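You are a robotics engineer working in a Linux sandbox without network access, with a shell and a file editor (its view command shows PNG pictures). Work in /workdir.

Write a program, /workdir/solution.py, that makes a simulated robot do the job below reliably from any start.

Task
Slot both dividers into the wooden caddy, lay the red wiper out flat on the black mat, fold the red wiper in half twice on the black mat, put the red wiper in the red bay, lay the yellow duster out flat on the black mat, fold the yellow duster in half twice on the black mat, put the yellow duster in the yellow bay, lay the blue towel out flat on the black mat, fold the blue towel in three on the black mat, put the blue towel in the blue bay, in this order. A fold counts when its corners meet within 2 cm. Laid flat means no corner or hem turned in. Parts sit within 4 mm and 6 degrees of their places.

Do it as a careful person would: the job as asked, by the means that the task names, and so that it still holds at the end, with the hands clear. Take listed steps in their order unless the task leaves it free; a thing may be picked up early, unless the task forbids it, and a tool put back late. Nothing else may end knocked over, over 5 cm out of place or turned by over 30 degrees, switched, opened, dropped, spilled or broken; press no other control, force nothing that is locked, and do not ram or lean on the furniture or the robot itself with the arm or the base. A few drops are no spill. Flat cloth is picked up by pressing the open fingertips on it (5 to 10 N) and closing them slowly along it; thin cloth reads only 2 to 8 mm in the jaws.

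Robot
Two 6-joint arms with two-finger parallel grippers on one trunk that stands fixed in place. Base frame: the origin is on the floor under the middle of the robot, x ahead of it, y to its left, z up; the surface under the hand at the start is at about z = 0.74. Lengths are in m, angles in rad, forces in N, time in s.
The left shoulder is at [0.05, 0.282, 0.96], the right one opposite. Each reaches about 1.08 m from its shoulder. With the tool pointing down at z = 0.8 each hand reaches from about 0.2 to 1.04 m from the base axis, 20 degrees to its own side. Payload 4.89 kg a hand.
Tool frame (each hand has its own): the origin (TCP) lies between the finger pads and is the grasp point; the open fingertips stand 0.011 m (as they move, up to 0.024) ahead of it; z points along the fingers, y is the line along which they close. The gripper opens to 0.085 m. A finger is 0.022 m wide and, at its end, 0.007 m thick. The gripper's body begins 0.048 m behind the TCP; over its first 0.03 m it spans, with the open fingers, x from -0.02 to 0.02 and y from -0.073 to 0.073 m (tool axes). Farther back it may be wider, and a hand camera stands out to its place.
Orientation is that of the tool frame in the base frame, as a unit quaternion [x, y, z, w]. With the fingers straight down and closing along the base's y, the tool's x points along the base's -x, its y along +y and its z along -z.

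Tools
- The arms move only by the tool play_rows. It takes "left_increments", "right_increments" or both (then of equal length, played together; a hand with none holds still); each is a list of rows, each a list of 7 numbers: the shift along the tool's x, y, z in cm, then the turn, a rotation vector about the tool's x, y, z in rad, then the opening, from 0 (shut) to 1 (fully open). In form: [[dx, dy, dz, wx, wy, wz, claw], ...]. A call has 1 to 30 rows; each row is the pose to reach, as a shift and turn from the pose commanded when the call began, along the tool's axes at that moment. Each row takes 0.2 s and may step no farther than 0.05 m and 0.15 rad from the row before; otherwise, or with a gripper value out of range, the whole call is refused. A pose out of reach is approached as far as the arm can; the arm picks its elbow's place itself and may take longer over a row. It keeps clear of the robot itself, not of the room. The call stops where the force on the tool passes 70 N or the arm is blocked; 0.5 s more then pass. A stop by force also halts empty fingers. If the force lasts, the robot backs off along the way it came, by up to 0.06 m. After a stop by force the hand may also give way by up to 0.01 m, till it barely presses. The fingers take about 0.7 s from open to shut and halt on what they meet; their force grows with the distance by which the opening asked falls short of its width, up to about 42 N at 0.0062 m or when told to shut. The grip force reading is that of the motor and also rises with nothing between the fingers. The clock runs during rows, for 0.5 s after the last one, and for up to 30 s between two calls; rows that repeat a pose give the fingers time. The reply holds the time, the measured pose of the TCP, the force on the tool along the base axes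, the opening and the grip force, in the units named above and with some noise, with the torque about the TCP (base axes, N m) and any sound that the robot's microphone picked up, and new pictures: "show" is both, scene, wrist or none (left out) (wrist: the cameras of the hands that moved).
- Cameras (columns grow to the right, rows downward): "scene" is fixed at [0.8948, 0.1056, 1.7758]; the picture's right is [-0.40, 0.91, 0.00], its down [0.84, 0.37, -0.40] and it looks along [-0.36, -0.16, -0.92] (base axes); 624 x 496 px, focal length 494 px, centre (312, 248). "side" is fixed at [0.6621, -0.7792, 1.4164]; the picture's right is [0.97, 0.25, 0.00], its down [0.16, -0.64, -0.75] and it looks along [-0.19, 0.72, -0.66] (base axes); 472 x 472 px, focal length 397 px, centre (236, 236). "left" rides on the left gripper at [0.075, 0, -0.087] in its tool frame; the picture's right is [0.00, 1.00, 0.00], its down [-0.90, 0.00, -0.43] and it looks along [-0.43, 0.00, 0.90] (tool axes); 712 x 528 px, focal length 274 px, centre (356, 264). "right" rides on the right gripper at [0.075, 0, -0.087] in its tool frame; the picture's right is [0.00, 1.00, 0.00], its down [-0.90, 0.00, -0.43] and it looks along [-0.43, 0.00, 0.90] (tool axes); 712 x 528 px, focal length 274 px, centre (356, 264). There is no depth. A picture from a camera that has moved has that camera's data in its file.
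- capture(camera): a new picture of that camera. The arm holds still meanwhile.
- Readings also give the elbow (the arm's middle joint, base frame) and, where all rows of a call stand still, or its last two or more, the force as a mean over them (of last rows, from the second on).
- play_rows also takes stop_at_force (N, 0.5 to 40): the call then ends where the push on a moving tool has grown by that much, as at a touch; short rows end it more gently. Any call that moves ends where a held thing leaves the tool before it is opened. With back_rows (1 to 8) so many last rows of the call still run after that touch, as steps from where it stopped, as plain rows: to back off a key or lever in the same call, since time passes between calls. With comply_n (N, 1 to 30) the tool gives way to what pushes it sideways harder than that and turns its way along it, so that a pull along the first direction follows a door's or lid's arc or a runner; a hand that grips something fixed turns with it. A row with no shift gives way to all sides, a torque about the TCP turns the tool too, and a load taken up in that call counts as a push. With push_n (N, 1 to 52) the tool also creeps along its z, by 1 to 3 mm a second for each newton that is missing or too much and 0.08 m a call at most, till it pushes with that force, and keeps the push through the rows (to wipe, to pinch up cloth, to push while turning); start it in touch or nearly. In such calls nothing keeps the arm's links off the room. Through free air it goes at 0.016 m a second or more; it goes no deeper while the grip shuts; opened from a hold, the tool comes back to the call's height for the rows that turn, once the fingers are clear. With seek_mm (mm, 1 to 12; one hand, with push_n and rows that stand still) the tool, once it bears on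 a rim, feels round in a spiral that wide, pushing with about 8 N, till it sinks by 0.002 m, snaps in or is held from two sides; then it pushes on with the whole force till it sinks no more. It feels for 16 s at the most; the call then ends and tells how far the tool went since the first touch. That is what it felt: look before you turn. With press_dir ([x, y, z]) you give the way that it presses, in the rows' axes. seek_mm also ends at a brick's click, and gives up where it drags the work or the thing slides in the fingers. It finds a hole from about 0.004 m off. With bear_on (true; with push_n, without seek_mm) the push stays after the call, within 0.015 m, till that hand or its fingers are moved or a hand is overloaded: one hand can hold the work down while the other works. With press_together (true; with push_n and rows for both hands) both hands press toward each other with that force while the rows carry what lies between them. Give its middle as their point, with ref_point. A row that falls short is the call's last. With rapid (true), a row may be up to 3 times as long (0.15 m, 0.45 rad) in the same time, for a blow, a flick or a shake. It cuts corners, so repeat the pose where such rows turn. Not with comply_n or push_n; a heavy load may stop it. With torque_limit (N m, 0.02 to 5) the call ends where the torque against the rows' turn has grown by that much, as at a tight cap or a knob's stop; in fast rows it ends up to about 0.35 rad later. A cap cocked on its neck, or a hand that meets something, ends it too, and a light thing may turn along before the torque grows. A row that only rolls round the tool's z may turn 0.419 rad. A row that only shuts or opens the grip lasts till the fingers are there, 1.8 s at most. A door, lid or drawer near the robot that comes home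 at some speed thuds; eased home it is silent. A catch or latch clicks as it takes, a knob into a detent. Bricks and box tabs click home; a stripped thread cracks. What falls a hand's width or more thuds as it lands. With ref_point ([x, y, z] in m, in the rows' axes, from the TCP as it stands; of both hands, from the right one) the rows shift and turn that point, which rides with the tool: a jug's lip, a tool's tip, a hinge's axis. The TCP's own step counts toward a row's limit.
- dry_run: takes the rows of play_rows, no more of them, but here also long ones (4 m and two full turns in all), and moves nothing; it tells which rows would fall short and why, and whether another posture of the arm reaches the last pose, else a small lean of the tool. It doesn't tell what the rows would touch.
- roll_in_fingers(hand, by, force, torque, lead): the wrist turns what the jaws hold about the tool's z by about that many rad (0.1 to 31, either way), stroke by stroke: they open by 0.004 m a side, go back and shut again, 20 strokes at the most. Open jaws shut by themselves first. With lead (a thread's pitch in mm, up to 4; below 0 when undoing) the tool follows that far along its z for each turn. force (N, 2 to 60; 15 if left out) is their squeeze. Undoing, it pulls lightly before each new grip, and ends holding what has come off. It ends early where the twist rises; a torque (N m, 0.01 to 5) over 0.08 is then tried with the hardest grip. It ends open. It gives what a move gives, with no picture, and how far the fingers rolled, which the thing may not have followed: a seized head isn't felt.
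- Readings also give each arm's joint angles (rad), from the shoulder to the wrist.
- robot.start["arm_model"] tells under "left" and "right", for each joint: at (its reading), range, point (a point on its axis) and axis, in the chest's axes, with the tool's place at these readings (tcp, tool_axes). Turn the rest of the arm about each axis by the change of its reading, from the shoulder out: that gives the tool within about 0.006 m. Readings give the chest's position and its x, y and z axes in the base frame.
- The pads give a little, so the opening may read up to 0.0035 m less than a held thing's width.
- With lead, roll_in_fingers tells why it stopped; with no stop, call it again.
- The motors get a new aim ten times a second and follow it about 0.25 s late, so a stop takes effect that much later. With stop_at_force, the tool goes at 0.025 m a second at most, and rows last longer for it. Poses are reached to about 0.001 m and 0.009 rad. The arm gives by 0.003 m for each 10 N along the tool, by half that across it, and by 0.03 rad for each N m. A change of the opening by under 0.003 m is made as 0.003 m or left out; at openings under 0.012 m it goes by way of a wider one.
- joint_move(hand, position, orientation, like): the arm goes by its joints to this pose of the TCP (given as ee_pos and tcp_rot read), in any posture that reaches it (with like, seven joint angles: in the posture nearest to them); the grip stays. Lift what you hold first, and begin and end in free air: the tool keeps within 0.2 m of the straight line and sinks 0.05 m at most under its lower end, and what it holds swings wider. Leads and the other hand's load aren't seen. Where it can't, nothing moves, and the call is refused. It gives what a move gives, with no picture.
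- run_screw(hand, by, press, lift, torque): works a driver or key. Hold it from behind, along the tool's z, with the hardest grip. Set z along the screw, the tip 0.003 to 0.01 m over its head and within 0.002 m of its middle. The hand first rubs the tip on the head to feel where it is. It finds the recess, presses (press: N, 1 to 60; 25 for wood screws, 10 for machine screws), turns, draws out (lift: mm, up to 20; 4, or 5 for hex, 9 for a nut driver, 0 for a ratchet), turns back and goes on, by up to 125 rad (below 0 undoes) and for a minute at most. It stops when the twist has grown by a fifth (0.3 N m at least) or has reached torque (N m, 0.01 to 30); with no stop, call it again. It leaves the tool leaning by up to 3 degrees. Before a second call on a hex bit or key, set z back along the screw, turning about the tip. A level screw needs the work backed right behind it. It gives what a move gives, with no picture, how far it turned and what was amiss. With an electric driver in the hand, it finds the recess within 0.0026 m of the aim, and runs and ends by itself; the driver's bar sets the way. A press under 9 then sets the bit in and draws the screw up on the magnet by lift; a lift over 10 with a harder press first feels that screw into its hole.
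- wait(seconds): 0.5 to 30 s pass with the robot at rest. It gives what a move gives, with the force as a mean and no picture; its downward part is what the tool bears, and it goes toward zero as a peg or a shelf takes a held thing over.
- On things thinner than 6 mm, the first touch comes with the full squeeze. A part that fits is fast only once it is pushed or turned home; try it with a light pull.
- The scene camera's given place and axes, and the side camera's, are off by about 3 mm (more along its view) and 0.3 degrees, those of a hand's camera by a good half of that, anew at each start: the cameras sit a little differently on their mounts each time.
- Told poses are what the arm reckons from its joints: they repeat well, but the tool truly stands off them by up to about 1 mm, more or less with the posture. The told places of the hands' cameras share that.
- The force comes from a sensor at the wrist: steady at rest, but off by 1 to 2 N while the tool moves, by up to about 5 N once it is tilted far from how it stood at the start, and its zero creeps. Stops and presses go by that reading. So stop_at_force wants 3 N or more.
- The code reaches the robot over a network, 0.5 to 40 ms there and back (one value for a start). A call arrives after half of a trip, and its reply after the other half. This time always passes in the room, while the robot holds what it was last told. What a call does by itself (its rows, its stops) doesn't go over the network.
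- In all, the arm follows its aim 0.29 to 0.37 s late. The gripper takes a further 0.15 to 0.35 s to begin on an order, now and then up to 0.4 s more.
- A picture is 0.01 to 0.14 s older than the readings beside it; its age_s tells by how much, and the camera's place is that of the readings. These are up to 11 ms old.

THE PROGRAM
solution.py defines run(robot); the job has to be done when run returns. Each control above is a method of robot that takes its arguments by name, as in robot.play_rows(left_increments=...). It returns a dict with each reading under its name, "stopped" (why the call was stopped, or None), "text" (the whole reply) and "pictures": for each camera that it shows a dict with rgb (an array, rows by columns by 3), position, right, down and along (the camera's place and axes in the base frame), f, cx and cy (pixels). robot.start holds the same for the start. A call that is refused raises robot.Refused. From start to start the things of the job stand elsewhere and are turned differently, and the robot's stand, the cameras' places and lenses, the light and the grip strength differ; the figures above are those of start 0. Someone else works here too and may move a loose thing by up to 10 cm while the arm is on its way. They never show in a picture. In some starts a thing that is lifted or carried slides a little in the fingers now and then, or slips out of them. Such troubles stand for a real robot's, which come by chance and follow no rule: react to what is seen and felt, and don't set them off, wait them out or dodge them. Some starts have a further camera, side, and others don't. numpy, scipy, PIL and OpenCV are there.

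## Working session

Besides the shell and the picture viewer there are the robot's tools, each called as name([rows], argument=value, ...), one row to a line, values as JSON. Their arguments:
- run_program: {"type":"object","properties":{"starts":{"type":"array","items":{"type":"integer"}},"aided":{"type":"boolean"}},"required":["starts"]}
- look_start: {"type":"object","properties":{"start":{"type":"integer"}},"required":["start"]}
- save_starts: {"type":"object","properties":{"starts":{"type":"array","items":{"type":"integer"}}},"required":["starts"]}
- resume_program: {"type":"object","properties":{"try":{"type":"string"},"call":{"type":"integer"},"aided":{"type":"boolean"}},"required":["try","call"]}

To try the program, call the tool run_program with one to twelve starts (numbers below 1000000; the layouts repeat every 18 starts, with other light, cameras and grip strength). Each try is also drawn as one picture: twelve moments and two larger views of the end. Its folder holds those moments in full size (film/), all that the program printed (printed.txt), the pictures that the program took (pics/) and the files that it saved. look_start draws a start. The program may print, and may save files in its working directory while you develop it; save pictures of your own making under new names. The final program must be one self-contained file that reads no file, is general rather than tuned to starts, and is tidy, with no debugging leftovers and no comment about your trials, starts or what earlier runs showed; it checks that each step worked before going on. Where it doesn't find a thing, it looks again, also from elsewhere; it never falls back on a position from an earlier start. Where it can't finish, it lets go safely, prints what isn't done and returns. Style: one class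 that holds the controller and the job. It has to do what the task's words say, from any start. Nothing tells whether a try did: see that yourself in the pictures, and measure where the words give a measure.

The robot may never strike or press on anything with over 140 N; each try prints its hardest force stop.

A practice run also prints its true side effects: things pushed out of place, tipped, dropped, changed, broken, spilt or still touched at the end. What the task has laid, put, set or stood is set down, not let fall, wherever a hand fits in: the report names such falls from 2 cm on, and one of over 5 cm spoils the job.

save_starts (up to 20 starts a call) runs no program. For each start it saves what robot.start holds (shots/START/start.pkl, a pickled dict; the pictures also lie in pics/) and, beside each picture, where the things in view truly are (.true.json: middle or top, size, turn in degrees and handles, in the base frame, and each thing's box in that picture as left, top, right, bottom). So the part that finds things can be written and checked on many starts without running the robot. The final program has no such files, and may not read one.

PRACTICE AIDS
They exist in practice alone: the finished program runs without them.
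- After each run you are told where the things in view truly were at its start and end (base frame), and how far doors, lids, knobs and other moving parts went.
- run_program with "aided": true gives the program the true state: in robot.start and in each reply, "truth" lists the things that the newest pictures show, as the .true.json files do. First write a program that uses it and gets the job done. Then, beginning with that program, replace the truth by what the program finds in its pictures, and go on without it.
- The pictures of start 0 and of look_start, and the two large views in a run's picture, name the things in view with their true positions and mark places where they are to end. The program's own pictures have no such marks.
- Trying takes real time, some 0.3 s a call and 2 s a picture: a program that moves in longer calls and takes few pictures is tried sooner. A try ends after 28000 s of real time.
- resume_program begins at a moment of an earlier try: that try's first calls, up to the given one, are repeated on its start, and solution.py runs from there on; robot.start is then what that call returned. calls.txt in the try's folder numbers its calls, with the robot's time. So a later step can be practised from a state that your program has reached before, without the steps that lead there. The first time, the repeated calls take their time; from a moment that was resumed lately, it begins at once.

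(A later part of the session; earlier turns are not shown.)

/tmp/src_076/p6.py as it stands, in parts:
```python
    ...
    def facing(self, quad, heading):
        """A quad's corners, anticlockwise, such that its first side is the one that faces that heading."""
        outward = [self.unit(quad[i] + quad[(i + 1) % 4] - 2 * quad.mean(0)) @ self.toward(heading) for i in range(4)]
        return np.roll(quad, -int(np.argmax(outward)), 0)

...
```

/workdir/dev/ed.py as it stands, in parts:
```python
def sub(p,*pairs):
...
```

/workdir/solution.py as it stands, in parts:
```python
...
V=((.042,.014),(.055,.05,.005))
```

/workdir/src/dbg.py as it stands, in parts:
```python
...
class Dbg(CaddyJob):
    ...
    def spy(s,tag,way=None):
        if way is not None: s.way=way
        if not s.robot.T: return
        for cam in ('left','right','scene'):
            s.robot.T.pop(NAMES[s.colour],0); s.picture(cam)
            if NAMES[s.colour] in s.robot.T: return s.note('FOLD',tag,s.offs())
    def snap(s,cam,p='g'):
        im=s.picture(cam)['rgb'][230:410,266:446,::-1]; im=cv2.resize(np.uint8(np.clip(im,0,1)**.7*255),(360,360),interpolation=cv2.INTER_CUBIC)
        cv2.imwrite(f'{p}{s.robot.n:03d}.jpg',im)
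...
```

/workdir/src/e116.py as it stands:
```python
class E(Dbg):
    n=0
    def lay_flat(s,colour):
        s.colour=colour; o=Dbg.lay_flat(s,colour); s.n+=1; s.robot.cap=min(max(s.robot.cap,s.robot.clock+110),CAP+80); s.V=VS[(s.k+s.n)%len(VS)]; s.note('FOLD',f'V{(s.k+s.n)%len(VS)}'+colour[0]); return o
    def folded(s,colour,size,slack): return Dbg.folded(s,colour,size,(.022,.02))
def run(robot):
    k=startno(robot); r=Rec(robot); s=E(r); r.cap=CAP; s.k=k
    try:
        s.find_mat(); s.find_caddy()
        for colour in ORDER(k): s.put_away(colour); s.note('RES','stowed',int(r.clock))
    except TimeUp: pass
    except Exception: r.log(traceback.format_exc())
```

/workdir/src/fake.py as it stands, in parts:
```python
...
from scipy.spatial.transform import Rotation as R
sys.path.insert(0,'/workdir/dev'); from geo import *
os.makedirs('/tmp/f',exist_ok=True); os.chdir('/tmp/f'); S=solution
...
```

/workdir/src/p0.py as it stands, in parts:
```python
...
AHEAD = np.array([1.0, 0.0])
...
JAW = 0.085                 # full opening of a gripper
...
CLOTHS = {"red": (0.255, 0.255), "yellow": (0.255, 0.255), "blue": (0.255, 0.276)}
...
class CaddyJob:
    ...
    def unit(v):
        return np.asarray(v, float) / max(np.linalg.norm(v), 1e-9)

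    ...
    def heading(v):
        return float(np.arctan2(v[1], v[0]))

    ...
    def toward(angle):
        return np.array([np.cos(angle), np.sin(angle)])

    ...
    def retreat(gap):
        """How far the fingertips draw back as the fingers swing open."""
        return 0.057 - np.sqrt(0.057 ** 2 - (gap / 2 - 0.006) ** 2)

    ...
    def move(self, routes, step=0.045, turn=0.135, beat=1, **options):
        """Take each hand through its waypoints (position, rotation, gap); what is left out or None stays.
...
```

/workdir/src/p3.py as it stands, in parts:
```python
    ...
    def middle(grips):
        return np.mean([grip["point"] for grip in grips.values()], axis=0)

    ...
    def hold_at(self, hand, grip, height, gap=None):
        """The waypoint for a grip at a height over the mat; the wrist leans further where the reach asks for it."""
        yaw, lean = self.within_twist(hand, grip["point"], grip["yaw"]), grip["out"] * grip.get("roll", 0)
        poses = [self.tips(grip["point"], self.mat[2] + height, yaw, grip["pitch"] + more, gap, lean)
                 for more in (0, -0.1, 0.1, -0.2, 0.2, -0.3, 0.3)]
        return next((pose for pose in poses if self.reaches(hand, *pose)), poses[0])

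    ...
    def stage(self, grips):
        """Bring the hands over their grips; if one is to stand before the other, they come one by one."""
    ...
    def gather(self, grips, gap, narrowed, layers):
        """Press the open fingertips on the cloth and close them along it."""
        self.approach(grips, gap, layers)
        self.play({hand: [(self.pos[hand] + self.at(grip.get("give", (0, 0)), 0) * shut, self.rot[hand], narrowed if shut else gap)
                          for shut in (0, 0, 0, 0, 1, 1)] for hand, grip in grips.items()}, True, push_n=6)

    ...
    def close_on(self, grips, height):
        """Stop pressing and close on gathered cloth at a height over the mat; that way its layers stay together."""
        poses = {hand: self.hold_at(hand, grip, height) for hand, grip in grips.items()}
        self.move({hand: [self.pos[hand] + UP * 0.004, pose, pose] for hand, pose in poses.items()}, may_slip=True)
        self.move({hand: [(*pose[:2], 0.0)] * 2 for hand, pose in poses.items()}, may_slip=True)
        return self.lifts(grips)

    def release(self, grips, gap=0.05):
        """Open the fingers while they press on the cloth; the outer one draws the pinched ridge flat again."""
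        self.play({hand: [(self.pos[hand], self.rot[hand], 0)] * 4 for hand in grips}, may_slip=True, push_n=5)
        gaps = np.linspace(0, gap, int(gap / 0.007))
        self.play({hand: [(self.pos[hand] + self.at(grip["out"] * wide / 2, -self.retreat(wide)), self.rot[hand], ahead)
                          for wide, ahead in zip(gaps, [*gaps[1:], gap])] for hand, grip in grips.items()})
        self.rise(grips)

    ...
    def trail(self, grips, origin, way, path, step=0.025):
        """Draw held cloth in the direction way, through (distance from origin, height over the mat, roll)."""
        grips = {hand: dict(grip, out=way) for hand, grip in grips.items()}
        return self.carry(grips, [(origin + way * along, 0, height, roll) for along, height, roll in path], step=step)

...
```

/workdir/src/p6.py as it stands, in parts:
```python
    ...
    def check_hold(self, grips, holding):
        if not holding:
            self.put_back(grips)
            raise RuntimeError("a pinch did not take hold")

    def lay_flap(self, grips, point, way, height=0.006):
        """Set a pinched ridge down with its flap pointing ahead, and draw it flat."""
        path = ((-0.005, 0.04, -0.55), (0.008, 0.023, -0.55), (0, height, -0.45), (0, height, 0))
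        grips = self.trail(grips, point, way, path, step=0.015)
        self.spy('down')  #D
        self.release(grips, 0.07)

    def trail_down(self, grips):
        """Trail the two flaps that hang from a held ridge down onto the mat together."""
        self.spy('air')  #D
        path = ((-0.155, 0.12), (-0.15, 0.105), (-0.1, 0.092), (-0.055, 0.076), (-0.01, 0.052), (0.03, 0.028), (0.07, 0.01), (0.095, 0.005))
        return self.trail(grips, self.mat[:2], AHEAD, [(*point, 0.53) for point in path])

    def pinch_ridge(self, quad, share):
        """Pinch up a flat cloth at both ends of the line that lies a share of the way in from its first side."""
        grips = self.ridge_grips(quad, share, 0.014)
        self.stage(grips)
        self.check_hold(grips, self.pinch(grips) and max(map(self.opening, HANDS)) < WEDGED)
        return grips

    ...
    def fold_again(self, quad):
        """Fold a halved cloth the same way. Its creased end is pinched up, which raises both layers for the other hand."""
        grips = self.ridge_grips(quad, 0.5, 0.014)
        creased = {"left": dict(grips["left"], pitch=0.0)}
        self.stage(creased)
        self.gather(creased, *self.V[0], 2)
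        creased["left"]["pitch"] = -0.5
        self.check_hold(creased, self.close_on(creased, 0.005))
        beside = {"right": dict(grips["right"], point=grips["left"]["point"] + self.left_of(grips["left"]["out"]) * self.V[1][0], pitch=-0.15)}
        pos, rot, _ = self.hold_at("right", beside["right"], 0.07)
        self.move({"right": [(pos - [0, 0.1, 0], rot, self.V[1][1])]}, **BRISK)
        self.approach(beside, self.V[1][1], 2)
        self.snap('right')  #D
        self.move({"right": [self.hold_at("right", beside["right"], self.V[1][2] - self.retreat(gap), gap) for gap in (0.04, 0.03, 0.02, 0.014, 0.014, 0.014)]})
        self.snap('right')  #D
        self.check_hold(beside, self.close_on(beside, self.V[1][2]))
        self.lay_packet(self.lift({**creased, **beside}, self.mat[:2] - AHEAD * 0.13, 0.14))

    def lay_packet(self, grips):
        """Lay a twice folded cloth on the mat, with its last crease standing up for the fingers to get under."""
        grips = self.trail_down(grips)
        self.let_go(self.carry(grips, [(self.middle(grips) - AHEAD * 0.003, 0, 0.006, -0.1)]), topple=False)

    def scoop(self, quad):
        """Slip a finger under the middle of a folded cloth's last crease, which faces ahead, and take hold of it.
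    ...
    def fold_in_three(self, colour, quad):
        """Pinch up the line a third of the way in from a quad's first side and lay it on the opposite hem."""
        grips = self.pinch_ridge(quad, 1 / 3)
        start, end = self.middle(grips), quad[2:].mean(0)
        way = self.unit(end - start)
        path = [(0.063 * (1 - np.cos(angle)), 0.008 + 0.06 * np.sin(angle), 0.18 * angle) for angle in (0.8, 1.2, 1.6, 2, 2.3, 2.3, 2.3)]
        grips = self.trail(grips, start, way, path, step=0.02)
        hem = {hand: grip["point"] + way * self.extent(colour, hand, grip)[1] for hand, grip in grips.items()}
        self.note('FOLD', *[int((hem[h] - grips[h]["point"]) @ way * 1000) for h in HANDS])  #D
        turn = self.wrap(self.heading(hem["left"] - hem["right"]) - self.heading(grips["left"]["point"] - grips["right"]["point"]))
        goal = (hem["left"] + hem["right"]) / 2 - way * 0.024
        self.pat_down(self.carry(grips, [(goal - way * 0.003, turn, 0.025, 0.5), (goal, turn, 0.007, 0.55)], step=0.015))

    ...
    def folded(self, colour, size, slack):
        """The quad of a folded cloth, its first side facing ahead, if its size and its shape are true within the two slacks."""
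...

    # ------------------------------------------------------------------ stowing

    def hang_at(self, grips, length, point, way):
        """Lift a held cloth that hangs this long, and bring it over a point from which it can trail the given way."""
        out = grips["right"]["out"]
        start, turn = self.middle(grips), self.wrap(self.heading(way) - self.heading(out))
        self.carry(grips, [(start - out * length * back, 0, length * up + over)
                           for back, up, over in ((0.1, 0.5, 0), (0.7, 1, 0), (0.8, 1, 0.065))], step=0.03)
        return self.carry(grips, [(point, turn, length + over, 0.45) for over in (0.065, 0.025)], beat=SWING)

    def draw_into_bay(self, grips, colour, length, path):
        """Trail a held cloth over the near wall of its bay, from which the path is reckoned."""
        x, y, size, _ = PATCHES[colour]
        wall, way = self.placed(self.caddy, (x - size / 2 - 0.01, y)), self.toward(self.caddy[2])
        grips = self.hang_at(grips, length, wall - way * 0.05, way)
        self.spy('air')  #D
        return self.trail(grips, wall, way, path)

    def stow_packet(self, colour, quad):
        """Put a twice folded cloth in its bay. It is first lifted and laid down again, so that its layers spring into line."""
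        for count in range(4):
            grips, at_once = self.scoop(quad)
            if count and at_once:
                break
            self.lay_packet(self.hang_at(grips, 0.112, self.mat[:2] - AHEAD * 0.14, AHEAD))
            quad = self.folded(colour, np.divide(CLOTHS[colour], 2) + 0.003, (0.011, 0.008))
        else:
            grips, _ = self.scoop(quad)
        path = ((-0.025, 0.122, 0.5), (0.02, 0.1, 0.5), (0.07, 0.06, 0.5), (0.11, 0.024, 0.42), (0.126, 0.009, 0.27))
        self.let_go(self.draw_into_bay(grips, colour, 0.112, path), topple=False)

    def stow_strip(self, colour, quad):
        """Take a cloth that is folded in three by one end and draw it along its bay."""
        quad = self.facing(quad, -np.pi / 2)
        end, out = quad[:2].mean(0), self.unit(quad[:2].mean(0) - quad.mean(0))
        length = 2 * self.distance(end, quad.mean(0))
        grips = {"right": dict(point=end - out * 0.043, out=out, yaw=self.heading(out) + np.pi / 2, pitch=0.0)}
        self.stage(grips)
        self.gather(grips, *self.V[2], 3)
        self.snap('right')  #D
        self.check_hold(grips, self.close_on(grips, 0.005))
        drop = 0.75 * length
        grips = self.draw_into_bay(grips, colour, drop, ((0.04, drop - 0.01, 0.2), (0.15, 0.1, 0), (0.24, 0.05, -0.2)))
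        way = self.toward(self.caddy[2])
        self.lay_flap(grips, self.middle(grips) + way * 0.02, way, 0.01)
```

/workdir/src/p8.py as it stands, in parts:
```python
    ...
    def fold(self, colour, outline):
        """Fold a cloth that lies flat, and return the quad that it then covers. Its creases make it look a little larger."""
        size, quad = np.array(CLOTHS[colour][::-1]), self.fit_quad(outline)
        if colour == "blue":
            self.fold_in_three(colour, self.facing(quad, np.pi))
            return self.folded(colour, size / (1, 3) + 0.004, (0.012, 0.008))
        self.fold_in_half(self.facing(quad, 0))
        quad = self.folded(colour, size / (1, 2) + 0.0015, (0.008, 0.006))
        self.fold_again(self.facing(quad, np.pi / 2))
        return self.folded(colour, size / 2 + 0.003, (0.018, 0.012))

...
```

```bash
cd /workdir; cp -r src /tmp/src_bak6; cat > /tmp/e.py <<'EOF'
import sys; sys.path.insert(0,'/workdir/dev')
from ed import sub
sub('p6.py',
("    def lay_flap(", "    def trail_down("), '',
("        self.move({\"right\": [self.hold_at(\"right\", beside[\"right\"], self.V[1][2] - self.retreat(gap)", "        self.check_hold(beside"),
'''        if self.V[1][3]:
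            self.move({"right": [self.hold_at("right", beside["right"], self.V[1][2] - self.retreat(gap), gap) for gap in self.V[1][3]]})
            self.snap('right')  #D
''',
"grips = self.pinch_ridge(quad, 1 / 3)", "grips = self.pinch_ridge(quad, 0.35)",
"- way * 0.024\n", "- way * self.V[3]\n",
("    def stow_packet(", "        path = ((-0.025, 0.122"),
'''    def stow_packet(self, colour, quad):
        """Put a twice folded cloth in its bay. If taking it up may have disturbed it, it is first laid down and checked again."""
        grips, at_once = self.scoop(quad)
        if not at_once:
            self.lay_packet(self.hang_at(grips, 0.112, self.mat[:2] - AHEAD * 0.14, AHEAD))
            grips, _ = self.scoop(self.quartered(colour))
''',
("    def stow_strip(", None),
'''    def stow_strip(self, colour, quad):
        """Take a cloth that is folded in three near one end, draw it along its bay and set it down with that end ahead."""
        quad = self.facing(quad, -np.pi / 2)
        end, out = quad[:2].mean(0), self.unit(quad[:2].mean(0) - quad.mean(0))
        grips = {"right": dict(point=end - out * self.V[2][2] - AHEAD * self.V[2][3], out=out, yaw=self.heading(out) + np.pi / 2, pitch=0.0)}
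        self.stage(grips)
        self.gather(grips, *self.V[2][:2], 3)
        self.snap('right')  #D
        self.check_hold(grips, self.close_on(grips, 0.005))
        path = ((0.04, 0.18, 0.2), (0.13, 0.1, 0), (0.19, 0.07, -0.2))
        grips = self.draw_into_bay(grips, colour, 0.19, path)
        path = ((0.042, 0.045, -0.55), (0.042, 0.032, -0.55), (0.022, 0.01, -0.45), (0.022, 0.01, 0))
        grips = self.trail(grips, self.middle(grips), self.toward(self.caddy[2]), path, step=0.015)
        self.spy('down')  #D
        self.release(grips, JAW)
''',
"    # ------------------------------------------------------------------ stowing\n",
'''    def quartered(self, colour):
        return self.folded(colour, np.divide(CLOTHS[colour], 2) + 0.003, (0.008, 0.0065))

    # ------------------------------------------------------------------ stowing
''')
sub('p8.py',"return self.folded(colour, size / 2 + 0.003, (0.018, 0.012))","return self.quartered(colour)",
"self.folded(colour, size / (1, 3) + 0.004, (0.012, 0.008))","self.folded(colour, size / (1, 3) + (0.004, 0.012), (0.011, 0.0075))")
EOF
python3 /tmp/e.py; grep -n "lay_flap\|self.V" src/p?.py
sh dev/v.sh e116.py CAP=620 "ORDER=lambda k:[['blue','yellow','red'],['yellow','blue','red'],['red','blue','yellow']][k%3]" "VS=[((.042,.014),(.055,.05,.005,(.03,.014)),(.054,.024,.0686,0),.032),((.042,.014),(.07,.05,.005,()),(.054,.024,.0686,.01),.032),((.042,.014),(.055,.05,.005,()),(.054,.024,.0686,0),.028),((.042,.014),(.07,.05,.005,(.03,.014)),(.054,.024,.0686,.01),.028)]"; timeout 900 python3 src/fake.py 0 1 2 2>&1 | tail -20; cat src/fake.py | head -60
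```

```text
src/p6.py:43:        self.gather(creased, *self.V[0], 2)
src/p6.py:46:        beside = {"right": dict(grips["right"], point=grips["left"]["point"] + self.left_of(grips["left"]["out"]) * self.V[1][0], pitch=-0.15)}
src/p6.py:48:        self.move({"right": [(pos - [0, 0.1, 0], rot, self.V[1][1])]}, **BRISK)
src/p6.py:49:        self.approach(beside, self.V[1][1], 2)
src/p6.py:51:        if self.V[1][3]:
src/p6.py:52:            self.move({"right": [self.hold_at("right", beside["right"], self.V[1][2] - self.retreat(gap), gap) for gap in self.V[1][3]]})
src/p6.py:54:        self.check_hold(beside, self.close_on(beside, self.V[1][2]))
src/p6.py:103:        goal = (hem["left"] + hem["right"]) / 2 - way * self.V[3]
src/p6.py:173:        grips = {"right": dict(point=end - out * self.V[2][2] - AHEAD * self.V[2][3], out=out, yaw=self.heading(out) + np.pi / 2, pitch=0.0)}
src/p6.py:175:        self.gather(grips, *self.V[2][:2], 3)
0 680 S; Sh249; P; P; P; s4:7; P; P; s4:10; s4:12; s2:7; S; Sh248; P; P; P; s5:17; S; Sh248; s5:9 set()
1 606 P; P; s5:10; S; Sh248; P; P; P; s5:19; s4:8; s2:8; S; Sh249; P; P; P {'touch pinch/lifts', 'touch pinch/gather'}
2 642 S; Sh249; P; P; P; s4:17; s3:8; s0:13; S; Sh248; P; P; P; P; P; s4:14; s5:20; s0:7 {'touch pinch/lifts', 'touch pinch/gather'}
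# offline smoke test: kinematic fake robot with a drawn scene; reports poses that the arm model calls out of reach
import sys,os,traceback,numpy as np,cv2
from scipy.spatial.transform import Rotation as R
sys.path.insert(0,'/workdir/dev'); from geo import *
os.makedirs('/tmp/f',exist_ok=True); os.chdir('/tmp/f'); S=solution
RGB={'red':(180,45,40),'yellow':(200,160,20),'blue':(40,80,160)}
class F:
    class Refused(Exception): pass
    def __init__(s,k):
        s.start,T=load(k); s.st=dict(s.start); s.st.pop('pictures'); s.mat=np.array(T['black mat']['top']); s.cad=np.r_[s.mat[:2]+[.055,-.35],0]; s.rng=np.random.default_rng(k); s.bad=set(); s.n={}; s.calls=set()
    def play_rows(s,**kw):
        P={}; names=[f.name for f in traceback.extract_stack()]; s.calls|=set(names); where='/'.join([n for n in names if n not in('play','move','go','call','play_rows','carry','trail')][-2:])
        for h in('left','right'):
            rows=kw.get(h+'_increments'); r=R.from_quat(s.st[h+'_tcp_rot']); P[h]=[(np.array(s.st[h+'_ee_pos']),r)]*30
            if not rows: continue
            assert 1<=len(rows)<=30; a=np.vstack([np.zeros(7),rows]); m=3 if kw.get('rapid') else 1
            assert np.linalg.norm(np.diff(a[:,:3],axis=0),axis=1).max()<=5*m+1e-6, 'step'
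            rs=R.from_rotvec(a[:,3:6]); assert (rs[:-1].inv()*rs[1:]).magnitude().max()<=0.15*m,'turn'
            assert a[:,6].min()>=0 and a[:,6].max()<=1
            P[h]=[(s.st[h+'_ee_pos']+r.apply(x[:3])/100,r*q) for x,q in zip(a[1:],rs[1:])]; n=len(rows)
            if not all(J.reaches(h,*p) for p in P[h]): s.bad.add('reach '+h+' '+where)
            s.st[h+'_ee_pos']=np.round(P[h][-1][0],4).tolist(); s.st[h+'_tcp_rot']=P[h][-1][1].as_quat().tolist(); s.st[h+'_opening']=max(0.003,a[-1,6]*0.085)
        if min(J.clearance({h:P[h][i] for h in P}) for i in range(n-1,-1,-2))<0.002: s.bad.add('touch '+where)
        s.st['clock']+=0.5+0.2*n; s.st['stopped']=None; s.st['text']=''
        return dict(s.st)
    def capture(s,camera):
        h=camera; r=R.from_quat(s.st[h+'_tcp_rot']); fr=[f for f,_ in traceback.walk_stack(sys._getframe())]; names=[f.f_code.co_name for f in fr]; loc={k:v for f in fr[:0:-1] for k,v in f.f_locals.items()}
        p=dict(rgb=np.full((528,712,3),170,np.uint8),f=274,cx=356,cy=264,position=s.st[h+'_ee_pos']+r.apply([.075,0,-.087]),right=r.apply([0,1,0]),down=r.apply([-.9025,0,-.4307]),along=r.apply([-.4307,0,.9025]))
        def poly(P,c):
            if ((P-p['position'])@p['along']).min()>.02: cv2.fillPoly(p['rgb'],[np.int32(J.project(p,P)*16)],c,cv2.LINE_AA,4)
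        def box(pose,b,z,c): poly(np.c_[J.placed(np.array(pose),J.box_corners(b)),[z]*4],c)
        col=loc.get('colour','red'); m=np.r_[s.mat[:2],0]
        if r.apply([0,0,1])[2]>-0.5:
            o=S.OTHER[h]; poly(s.st[o+'_ee_pos']+R.from_quat(s.st[o+'_tcp_rot']).apply([[0,0,0],[.06,0,.24],[0,.02,.34],[-.03,.05,.25]]),RGB[col])
        else:
            box(m,(0,0,.33,.33),.744,(60,60,62)); box(s.cad,S.CADDY,.746,(200,165,120))
            for c,b in S.PATCHES.items(): box(s.cad,b,.746,RGB[c])
            for n,x in (('long',.29),('short',.25)): box(s.cad,(x,0,.006,max(S.SLOTS[n][2:])),.796,(105,75,55))
            if 'folded' in names: box(m+[.06,0,.05],(0,0,*loc['size'][::-1]),.746,RGB[col])
            elif 'extent' in names: box(m+[0,0,.05],(0,0,.25,.27),.746,RGB[col])
            elif 'stands_in' in names: box(s.cad,loc['box'],.794,(105,75,55))
            elif 'look_at_cloth' in names:
                n=s.n[col]=s.n.get(col,0)+1
                if n<=2: box(m+{'red':(.26,0,.3),'yellow':(.42,0,.3),'blue':(.22,.28,.3)}[col],(0,0,.1,.17),.746,RGB[col])
                else:
                    q=J.placed(m+[0,0,s.rng.uniform(-.15,.15)],J.box_corners((0,0,*S.CLOTHS[col][::int(os.environ.get('W',1)) if n<14 else 1])))+s.rng.normal(0,.005*(n<9),(4,2))
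                    if n<6: q=np.vstack([q[1:],q[0]*.84+q[3]*.16,q[0]*.84+q[1]*.16])
                    poly(np.c_[q,[.746]*len(q)],RGB[col])
        return {'pictures':{camera:p}}
for k in map(int,sys.argv[1:]):
    f=F(k); S.run(f)
    L=open('log.txt').read().split('\n'); print(k,int(f.st['clock']),'; '.join(l[4:60].replace('ACT ','') for l in L if l.startswith(('  * ACT','  * TROUBLE')))[:300],f.bad); print('\n'.join(l for l in L if l and not l.startswith(('#','  * ')))[-700:],end='')
```

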